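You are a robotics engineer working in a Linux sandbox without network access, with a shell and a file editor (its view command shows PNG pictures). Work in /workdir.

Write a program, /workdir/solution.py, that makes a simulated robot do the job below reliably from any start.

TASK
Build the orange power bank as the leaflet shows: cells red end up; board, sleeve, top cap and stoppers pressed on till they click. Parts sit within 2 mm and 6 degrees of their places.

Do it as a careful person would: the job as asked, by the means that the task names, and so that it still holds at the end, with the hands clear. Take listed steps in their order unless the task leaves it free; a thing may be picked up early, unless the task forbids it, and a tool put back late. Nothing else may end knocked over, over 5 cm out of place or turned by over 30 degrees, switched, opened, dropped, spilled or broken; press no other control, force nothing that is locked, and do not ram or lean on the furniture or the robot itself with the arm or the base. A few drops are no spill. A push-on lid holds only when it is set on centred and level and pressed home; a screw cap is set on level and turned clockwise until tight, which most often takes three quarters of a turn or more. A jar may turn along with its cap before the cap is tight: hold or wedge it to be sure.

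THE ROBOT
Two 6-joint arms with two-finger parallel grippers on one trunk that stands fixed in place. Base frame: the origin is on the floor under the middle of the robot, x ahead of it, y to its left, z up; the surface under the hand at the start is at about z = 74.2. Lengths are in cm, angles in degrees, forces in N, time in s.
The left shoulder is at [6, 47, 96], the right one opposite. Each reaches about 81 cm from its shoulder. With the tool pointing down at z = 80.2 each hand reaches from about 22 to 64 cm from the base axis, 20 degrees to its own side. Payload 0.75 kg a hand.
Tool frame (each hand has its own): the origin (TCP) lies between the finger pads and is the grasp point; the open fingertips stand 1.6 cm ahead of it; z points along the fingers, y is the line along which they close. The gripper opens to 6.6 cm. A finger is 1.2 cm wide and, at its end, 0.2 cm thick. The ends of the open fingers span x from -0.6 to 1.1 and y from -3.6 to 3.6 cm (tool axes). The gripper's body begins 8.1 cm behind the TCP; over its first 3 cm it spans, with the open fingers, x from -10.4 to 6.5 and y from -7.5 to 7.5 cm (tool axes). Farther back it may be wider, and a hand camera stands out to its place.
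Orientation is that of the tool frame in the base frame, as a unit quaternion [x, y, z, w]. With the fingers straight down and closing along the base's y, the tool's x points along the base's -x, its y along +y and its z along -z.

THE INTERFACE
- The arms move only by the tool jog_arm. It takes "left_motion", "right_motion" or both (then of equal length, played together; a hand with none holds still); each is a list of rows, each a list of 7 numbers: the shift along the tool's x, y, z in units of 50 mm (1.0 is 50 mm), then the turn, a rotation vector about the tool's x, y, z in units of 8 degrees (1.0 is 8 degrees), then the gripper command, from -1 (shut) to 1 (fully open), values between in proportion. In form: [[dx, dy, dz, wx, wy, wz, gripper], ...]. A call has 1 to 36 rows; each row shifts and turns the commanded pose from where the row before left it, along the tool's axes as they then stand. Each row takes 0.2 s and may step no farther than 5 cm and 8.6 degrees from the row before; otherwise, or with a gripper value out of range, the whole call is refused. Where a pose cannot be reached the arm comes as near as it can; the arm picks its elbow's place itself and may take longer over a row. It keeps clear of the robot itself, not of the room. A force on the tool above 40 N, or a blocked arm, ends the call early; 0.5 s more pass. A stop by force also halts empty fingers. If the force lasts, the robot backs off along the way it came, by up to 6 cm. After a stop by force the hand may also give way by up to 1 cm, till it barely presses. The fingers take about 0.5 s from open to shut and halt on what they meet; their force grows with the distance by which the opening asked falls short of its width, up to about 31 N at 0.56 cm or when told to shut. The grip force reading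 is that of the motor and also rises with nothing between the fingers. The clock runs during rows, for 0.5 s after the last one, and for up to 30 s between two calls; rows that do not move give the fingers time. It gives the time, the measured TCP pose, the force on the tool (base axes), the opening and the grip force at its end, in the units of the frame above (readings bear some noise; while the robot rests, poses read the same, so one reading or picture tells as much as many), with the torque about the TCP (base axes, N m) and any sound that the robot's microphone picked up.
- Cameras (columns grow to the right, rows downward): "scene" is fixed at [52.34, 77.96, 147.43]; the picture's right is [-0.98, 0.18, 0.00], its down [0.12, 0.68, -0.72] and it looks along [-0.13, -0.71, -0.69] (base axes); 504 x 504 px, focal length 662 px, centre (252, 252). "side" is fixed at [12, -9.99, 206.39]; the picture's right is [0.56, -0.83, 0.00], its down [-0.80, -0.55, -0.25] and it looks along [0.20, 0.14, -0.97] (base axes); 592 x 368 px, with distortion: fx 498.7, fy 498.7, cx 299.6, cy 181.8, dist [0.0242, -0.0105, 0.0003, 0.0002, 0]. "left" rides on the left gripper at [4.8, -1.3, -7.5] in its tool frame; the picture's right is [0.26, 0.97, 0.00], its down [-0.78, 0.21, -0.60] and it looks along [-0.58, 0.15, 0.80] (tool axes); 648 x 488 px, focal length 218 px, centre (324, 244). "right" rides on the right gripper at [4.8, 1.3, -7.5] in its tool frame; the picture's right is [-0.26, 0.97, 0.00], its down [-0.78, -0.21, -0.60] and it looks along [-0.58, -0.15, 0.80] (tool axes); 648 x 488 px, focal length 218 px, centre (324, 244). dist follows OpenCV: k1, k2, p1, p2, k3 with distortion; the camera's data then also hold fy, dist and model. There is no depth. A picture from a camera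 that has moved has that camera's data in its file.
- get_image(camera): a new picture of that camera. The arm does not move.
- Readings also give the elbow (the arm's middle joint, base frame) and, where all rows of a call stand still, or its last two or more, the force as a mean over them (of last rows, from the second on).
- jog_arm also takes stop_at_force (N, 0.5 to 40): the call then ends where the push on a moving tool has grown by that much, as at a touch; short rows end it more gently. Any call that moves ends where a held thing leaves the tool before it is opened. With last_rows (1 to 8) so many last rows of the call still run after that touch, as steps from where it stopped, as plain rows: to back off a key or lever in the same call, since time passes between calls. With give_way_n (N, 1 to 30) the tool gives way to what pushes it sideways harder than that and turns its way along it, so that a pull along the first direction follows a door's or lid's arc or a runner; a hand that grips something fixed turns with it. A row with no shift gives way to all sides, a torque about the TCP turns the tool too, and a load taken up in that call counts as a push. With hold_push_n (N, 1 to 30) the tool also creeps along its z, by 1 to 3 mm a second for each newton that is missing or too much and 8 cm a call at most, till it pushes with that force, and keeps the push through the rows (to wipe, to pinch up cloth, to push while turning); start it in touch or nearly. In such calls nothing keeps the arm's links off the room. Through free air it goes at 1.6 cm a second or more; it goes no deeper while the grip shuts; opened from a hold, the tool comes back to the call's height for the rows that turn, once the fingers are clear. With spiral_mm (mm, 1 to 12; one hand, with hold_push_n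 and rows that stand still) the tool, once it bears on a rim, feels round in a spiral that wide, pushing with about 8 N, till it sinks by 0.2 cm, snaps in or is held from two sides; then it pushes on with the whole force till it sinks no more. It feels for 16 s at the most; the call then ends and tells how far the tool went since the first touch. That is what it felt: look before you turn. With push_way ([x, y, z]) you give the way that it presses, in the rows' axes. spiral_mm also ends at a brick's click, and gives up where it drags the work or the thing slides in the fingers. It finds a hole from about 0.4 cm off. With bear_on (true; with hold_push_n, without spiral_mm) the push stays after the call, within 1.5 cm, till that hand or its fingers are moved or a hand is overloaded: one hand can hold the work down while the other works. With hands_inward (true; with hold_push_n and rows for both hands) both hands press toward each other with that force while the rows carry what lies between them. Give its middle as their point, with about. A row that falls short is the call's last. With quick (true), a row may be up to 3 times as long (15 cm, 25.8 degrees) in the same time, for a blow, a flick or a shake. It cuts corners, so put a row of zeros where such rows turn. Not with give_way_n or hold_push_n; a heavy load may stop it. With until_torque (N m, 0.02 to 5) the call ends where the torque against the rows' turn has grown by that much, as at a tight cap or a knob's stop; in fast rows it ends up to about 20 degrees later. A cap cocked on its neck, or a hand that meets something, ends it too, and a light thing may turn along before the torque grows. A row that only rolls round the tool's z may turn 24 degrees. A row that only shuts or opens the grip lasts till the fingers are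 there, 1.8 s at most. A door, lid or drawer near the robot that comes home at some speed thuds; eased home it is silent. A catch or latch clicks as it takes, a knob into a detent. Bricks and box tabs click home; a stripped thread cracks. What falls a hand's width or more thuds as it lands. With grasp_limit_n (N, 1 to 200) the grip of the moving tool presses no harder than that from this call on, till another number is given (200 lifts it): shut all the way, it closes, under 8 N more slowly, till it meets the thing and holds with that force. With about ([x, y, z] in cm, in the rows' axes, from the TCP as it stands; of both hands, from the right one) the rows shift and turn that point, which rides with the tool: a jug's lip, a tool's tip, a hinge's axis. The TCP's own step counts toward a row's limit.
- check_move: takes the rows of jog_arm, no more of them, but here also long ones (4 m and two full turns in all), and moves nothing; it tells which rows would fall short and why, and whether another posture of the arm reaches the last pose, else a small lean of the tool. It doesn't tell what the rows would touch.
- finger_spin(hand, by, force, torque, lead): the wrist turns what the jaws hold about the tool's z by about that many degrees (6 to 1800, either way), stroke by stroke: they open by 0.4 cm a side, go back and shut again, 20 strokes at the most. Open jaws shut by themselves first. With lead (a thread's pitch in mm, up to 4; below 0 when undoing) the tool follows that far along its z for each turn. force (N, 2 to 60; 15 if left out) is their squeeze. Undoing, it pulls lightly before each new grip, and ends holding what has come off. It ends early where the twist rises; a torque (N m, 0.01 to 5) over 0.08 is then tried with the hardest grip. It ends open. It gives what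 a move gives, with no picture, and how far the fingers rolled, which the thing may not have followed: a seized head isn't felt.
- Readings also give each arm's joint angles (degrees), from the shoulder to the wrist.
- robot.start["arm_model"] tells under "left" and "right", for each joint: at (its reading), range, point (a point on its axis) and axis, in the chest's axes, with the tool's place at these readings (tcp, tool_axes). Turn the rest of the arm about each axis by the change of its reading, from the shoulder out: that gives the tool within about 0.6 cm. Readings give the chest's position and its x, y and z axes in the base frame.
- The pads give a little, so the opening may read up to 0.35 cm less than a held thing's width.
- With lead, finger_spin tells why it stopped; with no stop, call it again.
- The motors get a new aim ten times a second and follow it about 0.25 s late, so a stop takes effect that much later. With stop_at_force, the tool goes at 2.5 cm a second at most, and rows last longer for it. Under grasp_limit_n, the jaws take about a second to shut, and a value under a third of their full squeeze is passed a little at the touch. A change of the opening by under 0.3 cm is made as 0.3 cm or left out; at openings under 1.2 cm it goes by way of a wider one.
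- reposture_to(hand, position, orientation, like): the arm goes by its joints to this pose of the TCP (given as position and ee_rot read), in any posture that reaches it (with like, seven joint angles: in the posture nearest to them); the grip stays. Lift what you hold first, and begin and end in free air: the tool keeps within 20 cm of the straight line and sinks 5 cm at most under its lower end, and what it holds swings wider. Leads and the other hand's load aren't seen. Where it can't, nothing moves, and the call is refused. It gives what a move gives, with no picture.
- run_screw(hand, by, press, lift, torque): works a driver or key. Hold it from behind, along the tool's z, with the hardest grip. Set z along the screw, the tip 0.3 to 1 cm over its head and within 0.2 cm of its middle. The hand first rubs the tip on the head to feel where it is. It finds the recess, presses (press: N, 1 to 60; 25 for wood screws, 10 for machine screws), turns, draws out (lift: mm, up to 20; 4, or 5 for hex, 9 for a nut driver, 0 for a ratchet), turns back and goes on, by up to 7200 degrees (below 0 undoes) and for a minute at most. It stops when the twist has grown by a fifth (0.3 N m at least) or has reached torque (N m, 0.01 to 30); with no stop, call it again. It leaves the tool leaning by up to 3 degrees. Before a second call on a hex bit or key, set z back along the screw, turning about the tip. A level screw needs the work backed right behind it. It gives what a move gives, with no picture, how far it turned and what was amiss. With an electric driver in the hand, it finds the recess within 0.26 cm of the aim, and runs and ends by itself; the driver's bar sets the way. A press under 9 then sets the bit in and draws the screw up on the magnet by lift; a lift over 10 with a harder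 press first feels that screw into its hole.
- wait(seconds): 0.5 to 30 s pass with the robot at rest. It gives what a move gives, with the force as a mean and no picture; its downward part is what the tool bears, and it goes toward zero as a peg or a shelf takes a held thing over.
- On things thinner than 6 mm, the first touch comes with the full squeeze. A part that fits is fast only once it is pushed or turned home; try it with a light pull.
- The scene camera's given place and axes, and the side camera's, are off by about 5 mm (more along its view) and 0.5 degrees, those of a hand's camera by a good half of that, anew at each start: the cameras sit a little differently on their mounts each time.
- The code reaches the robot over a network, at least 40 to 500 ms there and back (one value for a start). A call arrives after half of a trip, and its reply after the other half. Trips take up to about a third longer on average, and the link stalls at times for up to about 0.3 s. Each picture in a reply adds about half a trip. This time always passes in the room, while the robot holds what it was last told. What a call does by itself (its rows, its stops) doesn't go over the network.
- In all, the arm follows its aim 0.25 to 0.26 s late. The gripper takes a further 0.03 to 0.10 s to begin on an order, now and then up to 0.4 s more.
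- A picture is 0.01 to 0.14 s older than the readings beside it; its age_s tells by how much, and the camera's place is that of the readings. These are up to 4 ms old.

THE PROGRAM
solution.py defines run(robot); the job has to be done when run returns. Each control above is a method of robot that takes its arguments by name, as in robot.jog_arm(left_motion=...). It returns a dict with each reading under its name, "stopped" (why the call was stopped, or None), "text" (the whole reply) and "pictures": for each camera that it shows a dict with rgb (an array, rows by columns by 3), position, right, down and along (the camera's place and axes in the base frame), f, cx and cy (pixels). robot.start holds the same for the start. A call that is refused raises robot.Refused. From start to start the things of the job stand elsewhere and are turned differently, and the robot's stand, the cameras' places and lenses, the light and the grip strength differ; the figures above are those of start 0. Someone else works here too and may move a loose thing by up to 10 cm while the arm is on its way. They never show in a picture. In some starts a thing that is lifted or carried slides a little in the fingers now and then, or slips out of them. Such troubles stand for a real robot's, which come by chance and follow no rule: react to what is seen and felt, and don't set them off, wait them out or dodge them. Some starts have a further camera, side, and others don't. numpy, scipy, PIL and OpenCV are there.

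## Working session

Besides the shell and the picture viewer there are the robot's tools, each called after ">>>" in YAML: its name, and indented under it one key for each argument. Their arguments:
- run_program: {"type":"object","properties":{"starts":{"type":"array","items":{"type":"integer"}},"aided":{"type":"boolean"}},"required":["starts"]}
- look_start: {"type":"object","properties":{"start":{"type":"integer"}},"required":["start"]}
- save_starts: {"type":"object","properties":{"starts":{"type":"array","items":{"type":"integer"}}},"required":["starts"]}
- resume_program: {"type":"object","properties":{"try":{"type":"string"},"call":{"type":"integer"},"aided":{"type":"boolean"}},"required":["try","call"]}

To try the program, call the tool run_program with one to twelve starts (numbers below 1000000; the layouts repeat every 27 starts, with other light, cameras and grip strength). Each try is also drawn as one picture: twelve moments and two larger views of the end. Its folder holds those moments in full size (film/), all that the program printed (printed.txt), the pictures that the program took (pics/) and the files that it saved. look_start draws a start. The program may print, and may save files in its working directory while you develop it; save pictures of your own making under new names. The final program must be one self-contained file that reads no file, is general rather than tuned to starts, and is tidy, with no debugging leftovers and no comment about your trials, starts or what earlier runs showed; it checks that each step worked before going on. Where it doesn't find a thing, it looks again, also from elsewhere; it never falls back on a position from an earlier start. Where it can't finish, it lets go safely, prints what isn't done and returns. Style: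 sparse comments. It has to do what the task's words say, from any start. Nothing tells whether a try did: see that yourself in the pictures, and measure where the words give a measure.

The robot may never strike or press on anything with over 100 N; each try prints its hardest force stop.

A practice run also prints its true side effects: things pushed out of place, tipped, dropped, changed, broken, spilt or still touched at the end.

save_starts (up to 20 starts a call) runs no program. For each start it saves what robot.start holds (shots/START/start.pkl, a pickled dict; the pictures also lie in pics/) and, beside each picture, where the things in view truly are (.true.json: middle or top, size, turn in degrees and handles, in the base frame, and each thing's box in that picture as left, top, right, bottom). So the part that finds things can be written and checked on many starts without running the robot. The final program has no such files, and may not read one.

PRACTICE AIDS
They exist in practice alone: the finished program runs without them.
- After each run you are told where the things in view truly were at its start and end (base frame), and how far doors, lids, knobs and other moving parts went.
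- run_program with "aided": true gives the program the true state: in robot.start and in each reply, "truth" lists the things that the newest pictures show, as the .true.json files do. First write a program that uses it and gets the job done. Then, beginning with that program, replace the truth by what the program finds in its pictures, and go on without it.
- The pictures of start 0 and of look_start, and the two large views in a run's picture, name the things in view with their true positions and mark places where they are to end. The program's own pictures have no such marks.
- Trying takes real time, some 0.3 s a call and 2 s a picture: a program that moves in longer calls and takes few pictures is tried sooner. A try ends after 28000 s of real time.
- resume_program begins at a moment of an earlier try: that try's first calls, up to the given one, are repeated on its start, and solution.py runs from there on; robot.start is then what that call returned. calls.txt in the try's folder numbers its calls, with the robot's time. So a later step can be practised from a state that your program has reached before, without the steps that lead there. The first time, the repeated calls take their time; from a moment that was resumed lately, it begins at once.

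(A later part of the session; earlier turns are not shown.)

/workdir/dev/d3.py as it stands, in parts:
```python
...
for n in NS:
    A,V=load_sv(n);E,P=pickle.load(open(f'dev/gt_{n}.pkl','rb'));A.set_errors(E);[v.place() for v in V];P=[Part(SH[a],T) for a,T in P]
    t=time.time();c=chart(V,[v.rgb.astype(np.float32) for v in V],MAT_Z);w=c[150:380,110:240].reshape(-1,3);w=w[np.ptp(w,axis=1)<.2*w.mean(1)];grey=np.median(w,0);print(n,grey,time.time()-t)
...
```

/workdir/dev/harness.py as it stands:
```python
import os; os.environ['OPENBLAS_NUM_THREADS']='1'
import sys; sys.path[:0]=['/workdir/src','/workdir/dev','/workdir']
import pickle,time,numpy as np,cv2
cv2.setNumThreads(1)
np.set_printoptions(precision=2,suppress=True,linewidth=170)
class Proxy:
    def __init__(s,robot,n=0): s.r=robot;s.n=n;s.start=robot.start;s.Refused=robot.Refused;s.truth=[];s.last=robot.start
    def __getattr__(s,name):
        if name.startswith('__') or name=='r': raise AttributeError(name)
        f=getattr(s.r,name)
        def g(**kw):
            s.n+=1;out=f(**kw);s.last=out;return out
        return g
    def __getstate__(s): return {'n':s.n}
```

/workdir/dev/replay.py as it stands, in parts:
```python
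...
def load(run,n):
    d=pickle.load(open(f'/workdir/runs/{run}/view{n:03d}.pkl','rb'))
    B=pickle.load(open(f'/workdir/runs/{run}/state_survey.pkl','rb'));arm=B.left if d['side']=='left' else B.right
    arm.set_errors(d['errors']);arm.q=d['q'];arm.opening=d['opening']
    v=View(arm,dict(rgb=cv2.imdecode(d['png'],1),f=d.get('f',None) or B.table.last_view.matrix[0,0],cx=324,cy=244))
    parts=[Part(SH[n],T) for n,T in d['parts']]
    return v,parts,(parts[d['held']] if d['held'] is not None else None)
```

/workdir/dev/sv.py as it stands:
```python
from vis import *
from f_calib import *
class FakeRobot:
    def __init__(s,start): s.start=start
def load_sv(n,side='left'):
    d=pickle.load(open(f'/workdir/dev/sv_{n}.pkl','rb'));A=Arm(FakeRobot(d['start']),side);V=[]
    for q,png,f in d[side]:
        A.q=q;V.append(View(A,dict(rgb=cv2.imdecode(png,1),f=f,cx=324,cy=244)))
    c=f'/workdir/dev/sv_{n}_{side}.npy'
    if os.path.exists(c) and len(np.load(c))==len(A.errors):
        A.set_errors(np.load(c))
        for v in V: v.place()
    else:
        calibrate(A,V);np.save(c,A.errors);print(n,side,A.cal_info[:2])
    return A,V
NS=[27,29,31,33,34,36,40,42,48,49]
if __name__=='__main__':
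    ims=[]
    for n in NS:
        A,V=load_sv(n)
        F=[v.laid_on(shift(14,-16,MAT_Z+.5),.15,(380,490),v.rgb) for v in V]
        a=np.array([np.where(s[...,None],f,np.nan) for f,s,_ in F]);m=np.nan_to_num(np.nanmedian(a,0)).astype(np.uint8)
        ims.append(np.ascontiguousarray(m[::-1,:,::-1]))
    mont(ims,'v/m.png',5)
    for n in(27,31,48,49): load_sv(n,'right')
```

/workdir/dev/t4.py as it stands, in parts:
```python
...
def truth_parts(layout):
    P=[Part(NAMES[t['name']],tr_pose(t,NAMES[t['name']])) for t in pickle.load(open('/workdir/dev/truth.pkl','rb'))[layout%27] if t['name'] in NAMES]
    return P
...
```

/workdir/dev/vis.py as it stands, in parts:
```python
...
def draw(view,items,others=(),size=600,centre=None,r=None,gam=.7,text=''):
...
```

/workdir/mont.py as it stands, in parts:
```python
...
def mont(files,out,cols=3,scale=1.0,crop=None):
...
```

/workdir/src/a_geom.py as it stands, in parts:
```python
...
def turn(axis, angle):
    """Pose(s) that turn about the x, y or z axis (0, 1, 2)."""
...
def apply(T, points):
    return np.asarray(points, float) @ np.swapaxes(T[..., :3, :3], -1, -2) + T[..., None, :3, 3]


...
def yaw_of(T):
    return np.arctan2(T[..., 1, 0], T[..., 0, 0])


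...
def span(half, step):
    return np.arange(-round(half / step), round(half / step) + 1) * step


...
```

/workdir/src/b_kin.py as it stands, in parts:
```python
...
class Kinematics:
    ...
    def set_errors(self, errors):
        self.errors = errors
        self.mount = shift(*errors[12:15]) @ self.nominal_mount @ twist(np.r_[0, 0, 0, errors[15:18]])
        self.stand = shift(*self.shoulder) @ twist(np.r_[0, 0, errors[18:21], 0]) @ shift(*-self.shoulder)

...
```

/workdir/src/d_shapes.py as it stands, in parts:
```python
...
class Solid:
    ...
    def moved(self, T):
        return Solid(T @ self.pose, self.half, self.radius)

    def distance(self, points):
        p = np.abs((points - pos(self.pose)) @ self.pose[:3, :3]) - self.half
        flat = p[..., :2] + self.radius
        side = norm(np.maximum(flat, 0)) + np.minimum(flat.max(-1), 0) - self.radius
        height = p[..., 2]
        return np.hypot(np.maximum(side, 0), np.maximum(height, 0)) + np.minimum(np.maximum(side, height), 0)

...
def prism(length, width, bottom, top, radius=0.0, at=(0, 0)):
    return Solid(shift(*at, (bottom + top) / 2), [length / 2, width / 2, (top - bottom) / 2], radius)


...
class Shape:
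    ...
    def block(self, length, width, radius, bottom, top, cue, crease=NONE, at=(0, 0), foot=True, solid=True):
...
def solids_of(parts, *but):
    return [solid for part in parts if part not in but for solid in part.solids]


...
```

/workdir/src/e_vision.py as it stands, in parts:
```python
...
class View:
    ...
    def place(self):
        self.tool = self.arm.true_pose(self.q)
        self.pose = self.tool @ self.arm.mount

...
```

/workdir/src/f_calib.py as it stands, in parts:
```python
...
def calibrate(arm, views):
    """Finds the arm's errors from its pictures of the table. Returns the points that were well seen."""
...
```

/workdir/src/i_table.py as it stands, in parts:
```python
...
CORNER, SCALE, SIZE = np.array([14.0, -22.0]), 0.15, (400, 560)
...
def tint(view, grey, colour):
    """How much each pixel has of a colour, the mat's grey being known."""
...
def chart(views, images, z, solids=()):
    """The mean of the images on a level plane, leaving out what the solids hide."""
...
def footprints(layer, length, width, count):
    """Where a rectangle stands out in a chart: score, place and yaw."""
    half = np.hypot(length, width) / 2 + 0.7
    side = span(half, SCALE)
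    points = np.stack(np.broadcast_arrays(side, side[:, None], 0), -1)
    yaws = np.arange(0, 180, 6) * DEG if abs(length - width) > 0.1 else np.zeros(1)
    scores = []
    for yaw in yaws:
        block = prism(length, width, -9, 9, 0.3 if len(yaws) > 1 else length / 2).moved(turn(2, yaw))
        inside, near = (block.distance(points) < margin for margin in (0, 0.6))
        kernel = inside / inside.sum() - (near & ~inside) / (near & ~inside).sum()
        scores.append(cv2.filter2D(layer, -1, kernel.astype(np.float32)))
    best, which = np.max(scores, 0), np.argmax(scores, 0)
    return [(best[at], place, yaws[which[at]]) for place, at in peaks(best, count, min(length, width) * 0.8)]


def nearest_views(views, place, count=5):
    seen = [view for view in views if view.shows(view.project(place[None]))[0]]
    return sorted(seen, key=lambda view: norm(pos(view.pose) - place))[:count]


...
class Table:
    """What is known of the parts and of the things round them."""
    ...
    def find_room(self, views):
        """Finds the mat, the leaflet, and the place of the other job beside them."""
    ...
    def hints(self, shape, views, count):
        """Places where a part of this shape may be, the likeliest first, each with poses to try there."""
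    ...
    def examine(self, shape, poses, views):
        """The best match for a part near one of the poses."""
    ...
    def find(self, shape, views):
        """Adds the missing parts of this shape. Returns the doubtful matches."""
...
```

View /workdir/start0/pics/000_scene.png

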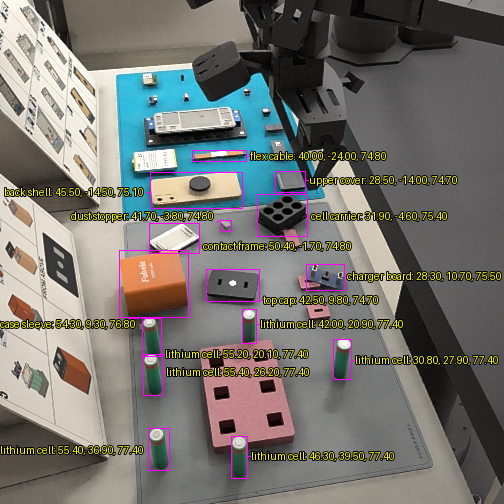

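```bash
cd /workdir; cat dev/t4.py; cat mont.py; time python3 dev/d4.py 29 2>&1 | cut -c1-260
```

```text
from vis import *
from harness import *
from g_plan import *
def truth_parts(layout):
    P=[Part(NAMES[t['name']],tr_pose(t,NAMES[t['name']])) for t in pickle.load(open('/workdir/dev/truth.pkl','rb'))[layout%27] if t['name'] in NAMES]
    return P
def aided_parts(L,V,layout):
    P=truth_parts(layout);T0=[p.middle for p in P]
    big=[p for p in P if p.shape in(CARRIER,SLEEVE,CAP)]
    d=[]
    for p in big:
        T=p.pose
        for sl in(1.2,.5): T=fit(p.shape,T,V,[1,1,1,.03,.03,.05],slack=sl).pose
        d.append(gap(p.middle,T@shift(*p.shape.middle))[:3])
    d=np.median(d,0)
    for p in P: p.pose=shift(*d)@p.pose
    for p in P:
        for sl in(.6,.3): p.pose=fit(p.shape,p.pose,V,[.5,.5,.2,.1,.1,.1],solids_of(P,p),sl).pose
    recalibrate(L,V,P)
    return P,T0
if __name__=='__main__':
    L,R,V,_,n=pickle.load(open(f'runs/{sys.argv[1]}/survey.pkl','rb'));L.set_errors(np.r_[L.errors,0][:19]);U=np.r_[[DEG]*12,1,1,1,[DEG]*3,1]
    np.set_printoptions(precision=2)
    print(L.errors/U);t=time.time()
    P,T0=aided_parts(L,V,int(sys.argv[1].split('start')[1]));print(L.errors/U,time.time()-t);t=time.time()
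    recalibrate(L,V,P);print(L.errors/U,time.time()-t);print(np.sqrt(np.diag(np.linalg.inv(L.cal_H)))/U)
    for p,T in zip(P,T0):
        f=fit(p.shape,p.pose,V,[.5,.5,.5,.1,.1,.1],solids_of(P,p));g=gap(T,f.pose@shift(*p.shape.middle));print(p.shape.name,g[:3],g[3:]/DEG,'%.2f'%f.support,f.count)
import sys, cv2, numpy as np
def mont(files,out,cols=3,scale=1.0,crop=None):
    ims=[]
    for f in files:
        im=cv2.imread(f) if isinstance(f,str) else f
        if im is None: continue
        if crop: im=im[crop[1]:crop[3],crop[0]:crop[2]]
        im=cv2.resize(im,None,fx=scale,fy=scale,interpolation=cv2.INTER_CUBIC if scale>1 else cv2.INTER_AREA)
        if isinstance(f,str): cv2.putText(im,'/'.join(f.split('/')[-3:]).replace('/pics',''),(3,12),0,0.4,(0,255,255),1)
        ims.append(im)
    h=max(i.shape[0] for i in ims); w=max(i.shape[1] for i in ims)
    rows=(len(ims)+cols-1)//cols
    M=np.zeros((rows*h,cols*w,3),np.uint8)
    for k,i in enumerate(ims):
        M[(k//cols)*h:(k//cols)*h+i.shape[0],(k%cols)*w:(k%cols)*w+i.shape[1]]=i
    cv2.imwrite(out,M)
def crops(items,out,cols=3,size=600):
    ims=[]
    for f,cx,cy,r in items:
        im=cv2.imread(f) if isinstance(f,str) else f
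        M=np.array([[size/(2*r),0,size/2-(cx)*size/(2*r)],[0,size/(2*r),size/2-(cy)*size/(2*r)]])
        ims.append(cv2.warpAffine(im,M,(size,size),flags=cv2.INTER_CUBIC))
    mont(ims,out,cols)
def plot(series,w=600,h=300,title='',pts=True):
    im=np.full((h,w,3),255,np.uint8)
    X=np.concatenate([np.asarray(s[0],float) for s in series]);Y=np.concatenate([np.asarray(s[1],float) for s in series])
    x0,x1,y0,y1=X.min(),X.max()+1e-9,Y.min(),Y.max()+1e-9
    f=lambda x,y:(int(45+(x-x0)/(x1-x0)*(w-55)),int(h-20-(y-y0)/(y1-y0)*(h-40)))
    for t in np.linspace(0,1,5):
        y=y0+t*(y1-y0);cv2.line(im,f(x0,y),f(x1,y),(225,225,225));cv2.putText(im,'%.2f'%y,(0,f(x0,y)[1]+4),0,.38,(0,0,0))
        x=x0+t*(x1-x0);cv2.putText(im,'%.2f'%x,(f(x,y0)[0]-25,h-4),0,.38,(0,0,0))
    cols=[(200,0,0),(0,0,220),(0,150,0),(0,140,255),(150,0,150),(120,120,0)]
    for k,(x,y) in enumerate(series):
        P=[f(a,b) for a,b in zip(x,y)]
        cv2.polylines(im,[np.array(P)],False,cols[k%6],1,cv2.LINE_AA)
        if pts:
            for p in P: cv2.circle(im,p,2,cols[k%6],-1)
    cv2.putText(im,title,(60,12),0,.45,(0,0,0))
    return im
29 11 mat [44.9 22.1] leaflet [75.75 10.17 86.67] t [0.47 5.42 1.68 2.11] off [-0.53 -0.85  0.05] foams 4 [('carrier', array([-6.99,  0.29, -0.65]), 4, 28), ('cell', array([ 0.42, -0.11,  0.15]), 178, 0), ('sleeve', array([-0.41, -0.11, -0.04]), 1, 1), ('cap',
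     hint sleeve [53.98  0.65 76.9 ] [-0.01  1.   -0.01] 0.92 402
     hint cell [49.48 50.43 75.07] [0.   1.   0.01] 0.62 59
     hint cell [49.32 48.14 77.47] [-0.07 -0.02 -1.  ] 0.24 165
     hint cell [60.7  39.38 77.54] [ 0. -0.  1.] 0.85 399
     hint cell [59.42 33.99 77.52] [ 0. -0.  1.] 0.81 361
     hint cell [62.32 40.76 75.19] [0.01 1.   0.03] 0.28 302
     hint cell [61.31 24.37 77.52] [0.01 0.   1.  ] 0.79 411
     hint cell [60.3  34.26 75.12] [-0.  1. -0.] 0.14 310
     hint cell [33.21 45.3  77.42] [ 0. -0.  1.] 0.79 445
     hint cell [63.5  23.95 75.06] [0.01 1.   0.01] 0.22 299
     hint cell [42.07 14.7  77.42] [ 0.01 -0.    1.  ] 0.65 429
     hint cell [42.2  15.55 75.07] [-0.  1.  0.] 0.13 338
     hint cell [33.12 45.4  74.9 ] [-0.  1.  0.] 0.15 348
     hint carrier [34.9  39.17 75.17] [-0.05 -0.03  1.  ] 0.17 781
     hint carrier [50.98 18.33 75.45] [-0.04  0.01  1.  ] 0.32 845
     hint carrier [52.84  5.99 75.36] [-0.01 -0.03  1.  ] 0.13 669
     hint cap [35.31 40.29 74.7 ] [-0.01 -0.01  1.  ] 0.29 440
     hint cap [51.15 18.3  74.42] [0.01 0.01 1.  ] 0.33 468
     hint cap [21.54  0.53 74.16] [-0.02  0.09  1.  ] 0.23 480
     hint cap [53.22  5.11 74.43] [0.   0.01 1.  ] 0.23 324
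     hint cap [ 48.8 -10.   74.5] [0. 0. 1.] 0.00 0
     hint frame [33.37 26.97 74.82] [0.01 0.   1.  ] 0.66 1066
     hint frame [65.   12.83 74.4 ] [ 0.02 -0.05  1.  ] 0.19 952
     hint board [61.5  15.99 75.06] [0.   0.01 1.  ] 0.80 470
     hint stopper [36.25 38.64 74.78] [ 0.03 -0.05  1.  ] 0.37 175
     hint stopper [54.61 42.95 74.83] [0.07 0.04 1.  ] 0.85 176
     hint stopper [51.67 20.51 74.72] [-0.02  0.07 -1.  ] 0.46 198
     hint stopper [43.17 19.74 74.8 ] [ 0.07 -0.01  1.  ] 0.82 172
real	0m10.217s
user	0m9.891s
sys	0m0.316s
```

```bash
cd /workdir; cat > dev/d5.py <<'EOF'
from d4 import *
n=int(sys.argv[1]);A,V=load_sv(n);tb=Table();tb.find_room(V)
for s in (SLEEVE,CELL): tb.find(s,V)
G=pickle.load(open(f'dev/gt_{n}.pkl','rb'))
print(type(G),[type(g) for g in G] if isinstance(G,(list,tuple)) else G.keys())
for p in truth_parts(n): print(p.shape.name,pos(p.middle),yaw_of(p.pose)/DEG)
ims=[]
for s in (CARRIER,CAP):
  for poses in tb.hints(s,V,2):
    print(s.name,apply(poses[1],s.middle),yaw_of(poses[1])/DEG)
    r=tb.examine(s,poses,V);near=nearest_views(V,apply(poses[0],s.middle)[0])
    print('  ->',apply(r.pose,s.middle),yaw_of(r.pose)/DEG,r.support)
    ims+=[draw(v,[(s,T)],size=300) for T in (poses[1],r.pose) for v in near[:3]]
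mont(ims,'v/m.png',6)
EOF
python3 dev/d5.py 29 | cut -c1-200
```

```text
<class 'tuple'> [<class 'numpy.ndarray'>, <class 'list'>]
carrier [50.7 20.3 75.4] -93.0
cell [61.  40.4 77.4] -6.0
cell [59.8 35.  77.4] -157.0
cell [61.8 25.4 77.4] -96.0
cell [49.5 51.3 74.9] 2.0
cell [33.4 45.9 77.4] 78.0
cell [42.8 15.4 77.4] 11.0
frame [33.8 27.5 74.8] -63.0
board [62.2 17.  75. ] -151.0
sleeve [54.9  1.6 76.8] -77.0
cap [36.1 39.4 74.7] -23.0
stopper [54.9 43.8 74.8] -125.00000000000001
stopper [43.8 20.5 74.8] 59.00000000000001
carrier [[34.25 39.8  75.4 ]] 66.0
  -> [[34.9  39.17 75.17]] 62.21017711937672 0.16637149411687893
carrier [[50.15 17.9  75.4 ]] 0.0
  -> [[50.98 18.33 75.45]] -2.584921052157641 0.32157969830441113
cap [[34.55 39.8  74.7 ]] 66.0
  -> [[35.31 40.29 74.7 ]] 65.8662275667406 0.29053134843941286
cap [[50.45 17.9  74.7 ]] 0.0
  -> [[51.15 18.3  74.42]] -3.6699756304596054 0.33129116386607216
```

View /workdir/v/m.png

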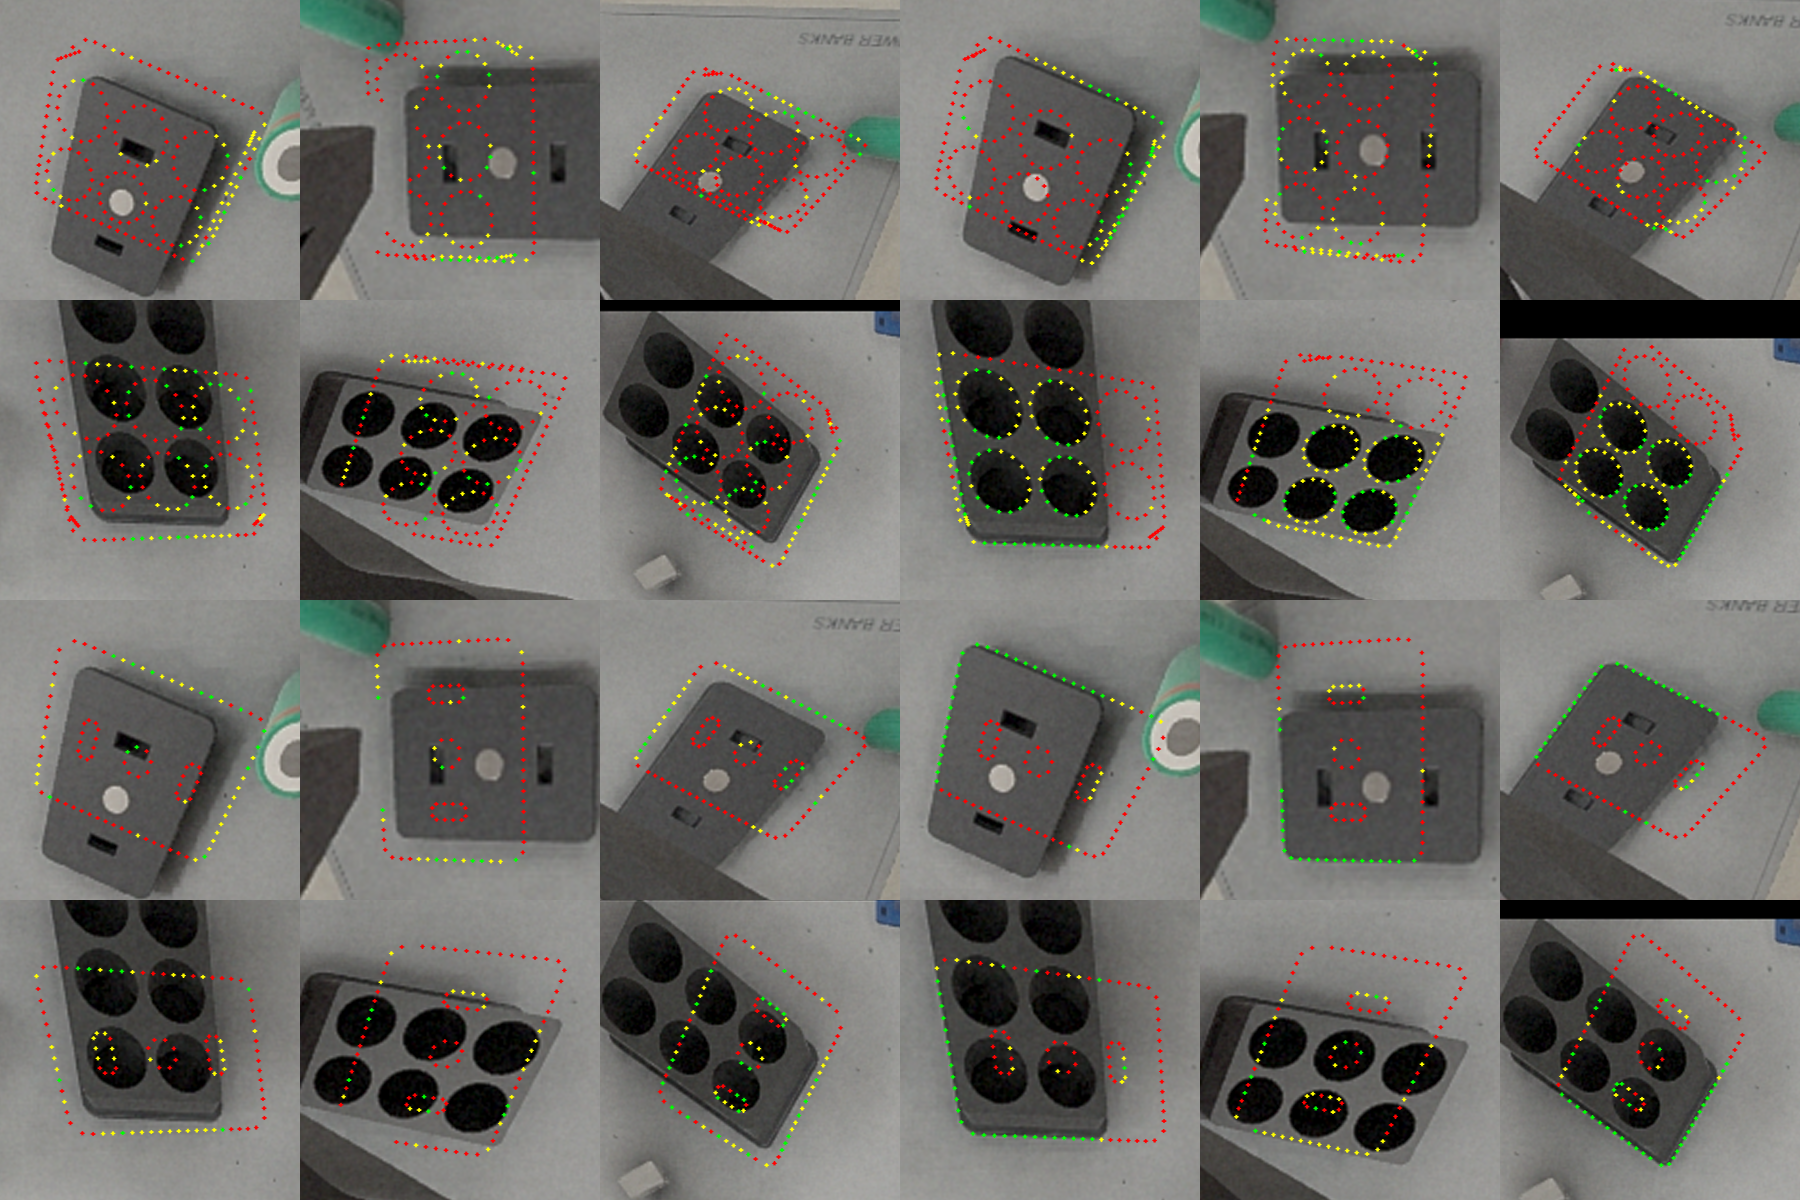

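```bash
cd /workdir; cat > dev/d5.py <<'EOF'
from d4 import *
n=int(sys.argv[1]);A,V=load_sv(n);tb=Table();tb.find_room(V)
for s in (SLEEVE,CELL): tb.find(s,V)
ims=[]
for s in (CARRIER,CAP):
    layer=chart(V,[tint(v,tb.grey,'dark') for v in V],MAT_Z+s.size[2],solids_of(tb.parts))
    print(layer.max(),footprints(layer,7.4,5.2,4))
    ims.append(cv2.cvtColor((layer*255).clip(0,255).astype(np.uint8),cv2.COLOR_GRAY2BGR))
side=span(5.2,SCALE);points = np.stack(np.broadcast_arrays(side, side[:, None], 0), -1)
for yaw in(0,30):
    b=prism(7.4,5.2,-9,9,.3).moved(turn(2,yaw*DEG));k=((b.distance(points)<0)*128+(b.distance(points)<.6)*100).astype(np.uint8);ims.append(cv2.cvtColor(cv2.resize(k,None,fx=4,fy=4),cv2.COLOR_GRAY2BGR))
mont(ims,'v/m.png',4)
EOF
python3 dev/d5.py 29 | cut -c1-600
```

```text
0.9957263 [(np.float32(0.4958494), array([ 14.  , -10.15]), np.float64(1.5707963267948966)), (np.float32(0.4775869), array([70.1 ,  6.35]), np.float64(1.4660765716752369)), (np.float32(0.42625302), array([14.  , 38.75]), np.float64(0.0)), (np.float32(0.3888301), array([34.25, 39.8 ]), np.float64(1.1519173063162575))]
0.99544626 [(np.float32(0.47788578), array([34.55, 39.8 ]), np.float64(1.1519173063162575)), (np.float32(0.4699433), array([50.45, 17.9 ]), np.float64(0.0)), (np.float32(0.40468088), array([72.05,  6.35]), np.float64(1.4660765716752369)), (np.float32(0.37439743), array([14. , 38.9]), np.float64(0.0))]
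```

View /workdir/v/m.png

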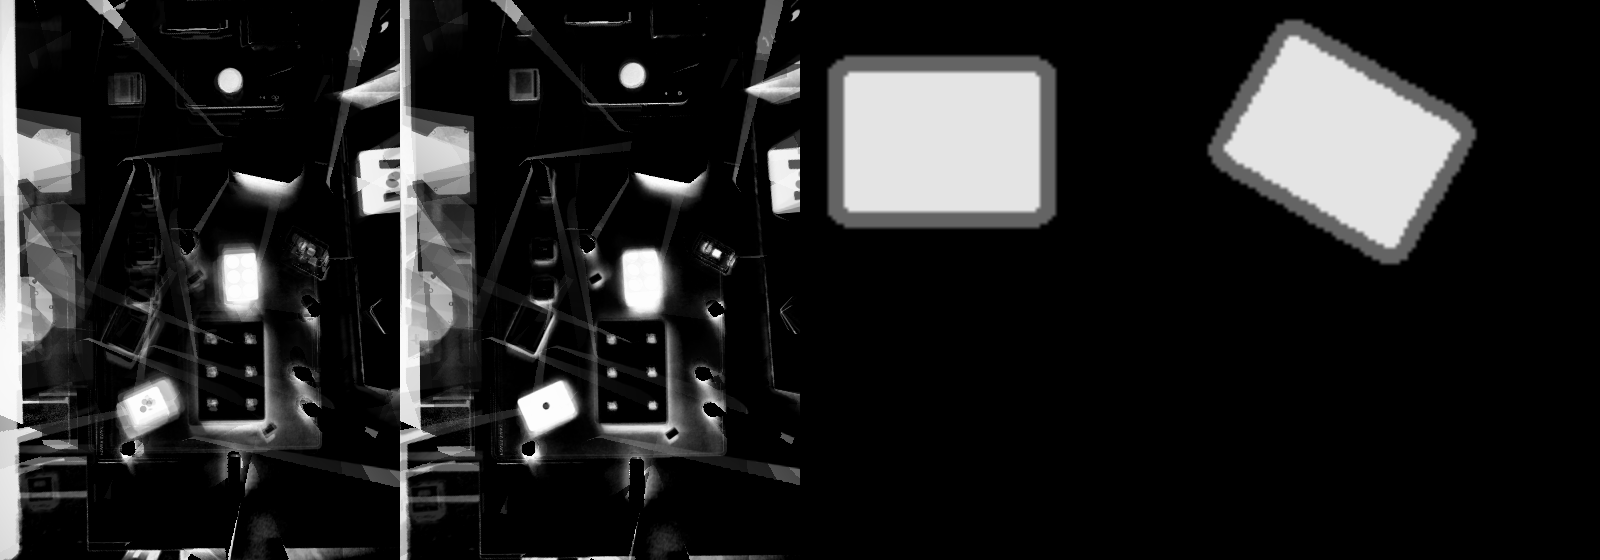

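```bash
cd /workdir; python3 - <<'EOF'
import re
s=open('src/i_table.py').read()
s=s.replace("""    half = np.hypot(length, width) / 2 + 0.7
""","""    half = np.hypot(length, width) / 2 + 1.5
""")
s=s.replace("""        inside, near = (block.distance(points) < margin for margin in (0, 0.6))
        kernel = inside / inside.sum() - (near & ~inside) / (near & ~inside).sum()
""","""        distance = block.distance(points)
        inside, around = distance < 0, np.clip(0.75 - np.abs(distance - 0.75), 0, 0.4)
        kernel = inside / inside.sum() - 0.7 * around / around.sum()
""")
open('src/i_table.py','w').write(s)
EOF
time python3 dev/d4.py 2>&1 | cut -c1-500
```

```text
27 13 mat [41.  17.9] leaflet [71.11 17.8  86.67] t [0.47 4.58 1.85 1.32] off [ 0.44 -0.11  0.05] foams 4 [('board', array([-0.1 ,  0.06,  0.03]), 10, 8)]
    sl.93 ce.78 ce.80 ce.82 ce.80 ce.79 ce.73 ce.22 ce.12 ce.15 ce.15 ce.08 ce.13 ca.89 ca.91 fr.73 bo.76 st.85 st.78
29 13 mat [44.9 22.1] leaflet [75.75 10.17 86.67] t [0.44 4.77 1.88 1.31] off [-0.46 -0.89  0.02] foams 4 [('cell', array([ 0.4 , -0.04,  0.18]), 178, 0), ('sleeve', array([-0.43, -0.14, -0.02]), 1, 1)]
    sl.92 ce.62 ce.24 ce.85 ce.79 ce.81 ce.65 ce.79 ce.20 ce.16 ce.22 ce.13 ce.15 ca.89 ca.83 fr.66 fr.16 fr.17 bo.81 st.85 st.83
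31 10 mat [41.45 18.95] leaflet [74.56 14.51 86.67] t [0.5  6.02 1.64 3.43] off [0.6  1.43 0.04] foams 4 [('carrier', array([ 0.78, -0.02, -0.04]), 0, 1), ('cell', array([-15.06,   1.55,   0.  ]), 0, 0), ('cell', array([-12.96,   8.85,   0.  ]), 0, 0), ('cell', array([-0.39, -0.14,  0.01]), 0, 0), ('cell', array([-0.06, -0.55,  0.  ]), 0, 0), ('cell', array([ 0.  , -0.62,  0.01]), 0, 0), ('frame', array([ 9.13,  5.5 , -0.1 ]), 2, 39), ('board', array([ 0.45, -0.2 ,  0.  ]), 0, 1), ('cap', array(
    sl.89 ce.75 ce.67 ce.42 ce.67 ce.46 ce.68 ce.06 ce.13 ce.16 ce.04 ce.11 ce.20 ca.60 ca.21 ca.10 ca.07 ca.16 ca.17 ca.72 fr.49 fr.06 fr.10 fr.10 fr.11 fr.10 bo.80 st.68 st.59 st.59 st.59 st.59 st.33 st.59 st.55
33 13 mat [44.9  18.05] leaflet [76.01 15.17 86.67] t [0.46 4.31 1.9  1.26] off [-0.52 -0.    0.04] foams 4 [('stopper', array([-0.15, -0.08, -0.06]), 7, 8)]
    sl.89 ce.67 ce.76 ce.62 ce.68 ce.11 ce.72 ce.06 ce.70 ce.18 ce.16 ce.11 ce.11 ca.86 ca.80 fr.75 bo.77 st.71 st.73
34 13 mat [40.4 18.2] leaflet [69.85  6.27 86.67] t [0.46 4.45 1.91 3.6 ] off [-0.1   0.03  0.04] foams 4 [('stopper', array([0.25, 0.04, 0.01]), 87, 11)]
    sl.92 ce.81 ce.69 ce.79 ce.74 ce.78 ce.74 ce.12 ce.12 ce.17 ce.12 ce.15 ca.25 ca.91 ca.92 fr.75 bo.83 st.69 st.80 st.52 st.59 st.38 st.47 st.46 st.34
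36 13 mat [39.8  18.05] leaflet [68.07 12.41 86.67] t [0.56 4.69 1.91 1.92] off [-0.65 -0.04  0.05] foams 4 [('cap', array([0.01, 0.02, 0.04]), 5, 0), ('stopper', array([ 0.08,  0.11, -0.21]), 7, 6)]
    sl.88 ce.79 ce.75 ce.70 ce.80 ce.75 ce.71 ce.14 ce.16 ce.17 ce.18 ce.04 ce.11 ca.26 ca.85 ca.91 fr.87 bo.82 st.51 st.83 st.47 st.76
40 13 mat [40.1  17.75] leaflet [68.7  23.42 86.67] t [0.45 4.36 2.01 1.37] off [-0.4  -0.4   0.04] foams 4 []
    sl.88 ce.75 ce.80 ce.69 ce.69 ce.63 ce.15 ce.71 ce.13 ce.16 ce.14 ce.11 ce.14 ca.91 ca.77 fr.72 bo.71 st.86 st.82
42 11 mat [35.75 22.25] leaflet [64.72 19.76 86.67] t [0.49 4.96 1.81 3.87] off [-0.56 -0.76  0.04] foams 4 [('cell', array([-4.97, 23.3 ,  0.  ]), 0, 0), ('frame', array([ 2.65, -0.8 , -0.48]), 6, 6), ('sleeve', array([-0.33, -0.28, -0.04]), 1, 1), ('stopper', array([-8.17,  6.36, -0.04]), 2, 12)]
    sl.89 ce.71 ce.69 ce.78 ce.65 ce.79 ce.54 ce.23 ce.18 ce.11 ce.13 ce.17 ce.09 ca.87 ca.77 fr.10 fr.10 fr.33 bo.82 st.61 st.53 st.65 st.55 st.55 st.83 st.60 st.48
48 13 mat [40.7 17.9] leaflet [73.41 14.75 86.67] t [0.49 5.19 1.92 3.06] off [0.15 0.62 0.04] foams 4 [('cell', array([ 0.41, -0.09,  0.01]), 0, 0), ('stopper', array([ 0.65,  0.36, -0.14]), 174, 4), ('stopper', array([0.35, 1.04, 0.07]), 89, 81)]
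    sl.89 ce.74 ce.64 ce.68 ce.62 ce.66 ce.70 ce.19 ce.17 ce.10 ce.13 ce.21 ce.14 ca.87 ca.73 fr.66 fr.06 fr.14 fr.09 fr.14 bo.77 st.59 st.68 st.38 st.49 st.29 st.41 st.30 st.32
49 13 mat [50.6  18.05] leaflet [75.89 23.92 86.67] t [0.48 4.69 2.01 1.45] off [-0.09  1.06  0.01] foams 4 [('cell', array([-0.62, -0.12,  0.03]), 0, 0), ('cell', array([-0.44,  0.19,  0.04]), 0, 0), ('stopper', array([ 0.1 ,  0.22, -0.08]), 4, 5), ('stopper', array([ 0.42, -0.28, -0.11]), 1, 1)]
    sl.89 ce.70 ce.70 ce.70 ce.76 ce.69 ce.19 ce.70 ce.16 ce.22 ce.11 ce.16 ce.20 ca.85 ca.75 fr.76 bo.78 st.72 st.73
real	1m36.580s
user	1m35.942s
sys	0m0.618s
```

```bash
cd /workdir; cat > dev/d5.py <<'EOF'
from d4 import *
U=np.r_[[DEG]*12,1,1,1,[DEG]*3,1,DEG,DEG,1,1]
for n in NS:
    A,V=load_sv(n);e0=A.errors.copy();A.set_errors(0*e0)
    for v in V: v.place()
    pl=calibrate(A,V);G=pickle.load(open(f'dev/gt_{n}.pkl','rb'))
    print(n,A.cal_info[:2],len(pl),'f',V[0].matrix[0,0]);print('  sfm',A.errors/U);print('  gt ',G[0]/U)
    h=np.histogram(pl[:,2]-MAT_Z,np.arange(-1.5,3,.25))[0];print('  z',h)
EOF
python3 dev/d5.py | cut -c1-200
```

```text
27 (array([0.23, 0.63]), 195) 124 f 218.4
  sfm [ 0.   -0.22  0.04  0.43 -1.38  1.35  0.   -0.02 -0.02 -0.01 -0.24  0.   -0.11 -0.19  0.    0.06 -0.26 -0.16  0.   -0.   -0.    0.07 -0.07]
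  gt  [-0.    0.14 -0.11  0.46 -1.34  1.34  0.   -0.04 -0.01 -0.06 -0.27  0.   -0.09 -0.19 -0.   -0.   -0.26 -0.17  0.13  0.11  0.23  0.05 -0.05]
  z [ 0  0  0  0  0  1  9  4  0 11 11  6  6 10 19  1  9]
29 (array([0.27, 0.85]), 267) 156 f 218.4
  sfm [ 0.    0.08 -0.19  2.58  1.24 -1.88  0.   -0.02 -0.05  0.11  0.1   0.    0.11  0.3   0.06 -0.14  0.13  0.05  0.   -0.   -0.   -0.   -0.01]
  gt  [-0.   -0.29 -0.09  2.56  1.33 -1.82  0.    0.01 -0.05  0.07  0.03  0.    0.14  0.3   0.09 -0.21  0.1   0.03  0.12 -0.    0.32  0.06  0.12]
  z [ 0  0  0  0  0  6 17  6 14  8 12 12  4 22  2  6  8]
31 (array([0.23, 0.75]), 197) 110 f 218.4
  sfm [-0.   -0.42 -0.82 -4.57  1.42  2.13  0.   -0.01 -0.03  0.01  0.12 -0.   -0.19  0.02 -0.08 -0.24 -0.16 -0.15  0.   -0.   -0.    0.08 -0.05]
  gt  [ 0.   -0.47 -0.89 -4.57  1.48  2.09  0.   -0.   -0.02  0.11 -0.01 -0.   -0.18  0.02 -0.08 -0.28 -0.12 -0.12 -0.01  0.4   0.92  0.04 -0.02]
  z [ 0  0  0  0  0  0  0  1  0  2  9  7  6  4  5  3 28]
33 (array([0.28, 0.9 ]), 265) 146 f 218.4
  sfm [-0.   -0.05 -0.27 -0.15  2.37  1.74  0.    0.01  0.02 -0.02 -0.11  0.   -0.18 -0.1   0.3  -0.1   0.09  0.07  0.   -0.   -0.   -0.06 -0.  ]
  gt  [ 0.   -0.33 -0.16 -0.12  2.39  1.72  0.    0.   -0.02 -0.13 -0.19  0.   -0.16 -0.09  0.39 -0.12  0.07  0.05  0.03  0.27  0.34  0.12  0.06]
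  z [ 0  0  0  0  0  2  7 13  1 16 17  7  1 10 18  2 14]
34 (array([0.26, 0.76]), 196) 114 f 218.4
  sfm [-0.   -0.24 -0.24 -0.16  0.83  5.38  0.   -0.02 -0.01  0.01  0.01  0.    0.03 -0.1  -0.16  0.07  0.18  0.06 -0.    0.    0.    0.05 -0.02]
  gt  [ 0.   -0.1  -0.36 -0.12  0.86  5.4   0.   -0.03  0.   -0.05 -0.09 -0.    0.05 -0.13 -0.14  0.01  0.21  0.08  0.04  0.21  0.44  0.09 -0.02]
  z [ 0  0  0  0  0  0  1  4  4  6  8 14  4  3 30  3  8]
36 (array([0.33, 1.01]), 237) 119 f 218.4
  sfm [ 0.   -0.44  0.01 -0.07  2.3  -1.48  0.   -0.   -0.    0.02 -0.25  0.   -0.34  0.38  0.39  0.11 -0.27 -0.24  0.   -0.   -0.   -0.04 -0.01]
  gt  [-0.   -0.27 -0.15 -0.06  2.35 -1.49  0.   -0.01  0.   -0.06 -0.3   0.   -0.36  0.38  0.41  0.15 -0.24 -0.22  0.03  0.07  0.33  0.04  0.07]
  z [ 0  0  0  0  0  1  0  7  6 10 10  6  6  6 27  2  8]
40 (array([0.22, 0.65]), 242) 139 f 218.4
  sfm [ 0.   -0.46 -0.07  1.    1.27 -3.8   0.    0.02  0.01  0.09 -0.03 -0.   -0.22  0.13 -0.23  0.11 -0.01  0.05  0.   -0.   -0.    0.05  0.02]
  gt  [-0.   -0.26 -0.03  0.98  1.34 -3.78  0.    0.03 -0.03 -0.   -0.19  0.   -0.19  0.13 -0.21  0.   -0.03  0.03  0.07 -0.1   0.09  0.1   0.13]
  z [ 0  0  0  0  0  5  8  3  2 11 17  1  1 15 11  4 14]
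42 (array([0.22, 0.58]), 297) 192 f 218.4
  sfm [-0.   -0.11  0.14  3.02  0.62  0.97  0.   -0.01 -0.01  0.1   0.02  0.    0.13 -0.26  0.07 -0.1   0.07  0.09 -0.    0.    0.   -0.01 -0.02]
  gt  [-0.   -0.34  0.22  3.01  0.63  0.97  0.    0.01 -0.03  0.04  0.09  0.    0.15 -0.25  0.11 -0.11  0.04  0.06  0.17 -0.04  0.24  0.09  0.06]
  z [ 0  0  0  0  1 12 31  1 19 11 22  2 15 15  4  9  0]
48 (array([0.25, 0.67]), 283) 156 f 218.4
  sfm [ 0.   -0.19  0.29 -2.27  0.32 -4.58  0.    0.01  0.03  0.08 -0.04  0.    0.26  0.36  0.01 -0.05 -0.08 -0.08 -0.   -0.    0.   -0.01 -0.01]
  gt  [ 0.   -0.21  0.29 -2.19  0.34 -4.61  0.   -0.01  0.01  0.01 -0.05 -0.    0.29  0.35  0.07 -0.06 -0.06 -0.07  0.14  0.38  0.04  0.12  0.09]
  z [ 0  0  0  0  2  3 20  2  5 17 10  9 16 13  1  9  0]
49 (array([0.28, 0.79]), 241) 137 f 218.4
  sfm [ 0.   -0.14  0.27 -3.42  2.07  0.81  0.   -0.   -0.02  0.11 -0.01 -0.    0.24 -0.3  -0.47 -0.1  -0.41 -0.27  0.   -0.   -0.    0.    0.07]
  gt  [-0.   -0.53  0.35 -3.35  2.09  0.77  0.    0.    0.    0.16 -0.1  -0.    0.27 -0.3  -0.41 -0.19 -0.41 -0.26  0.31  0.47  0.39  0.06  0.14]
  z [ 0  0  0  0  2  5 13 12  4 24 16  4  1 13  1  3  0]
```

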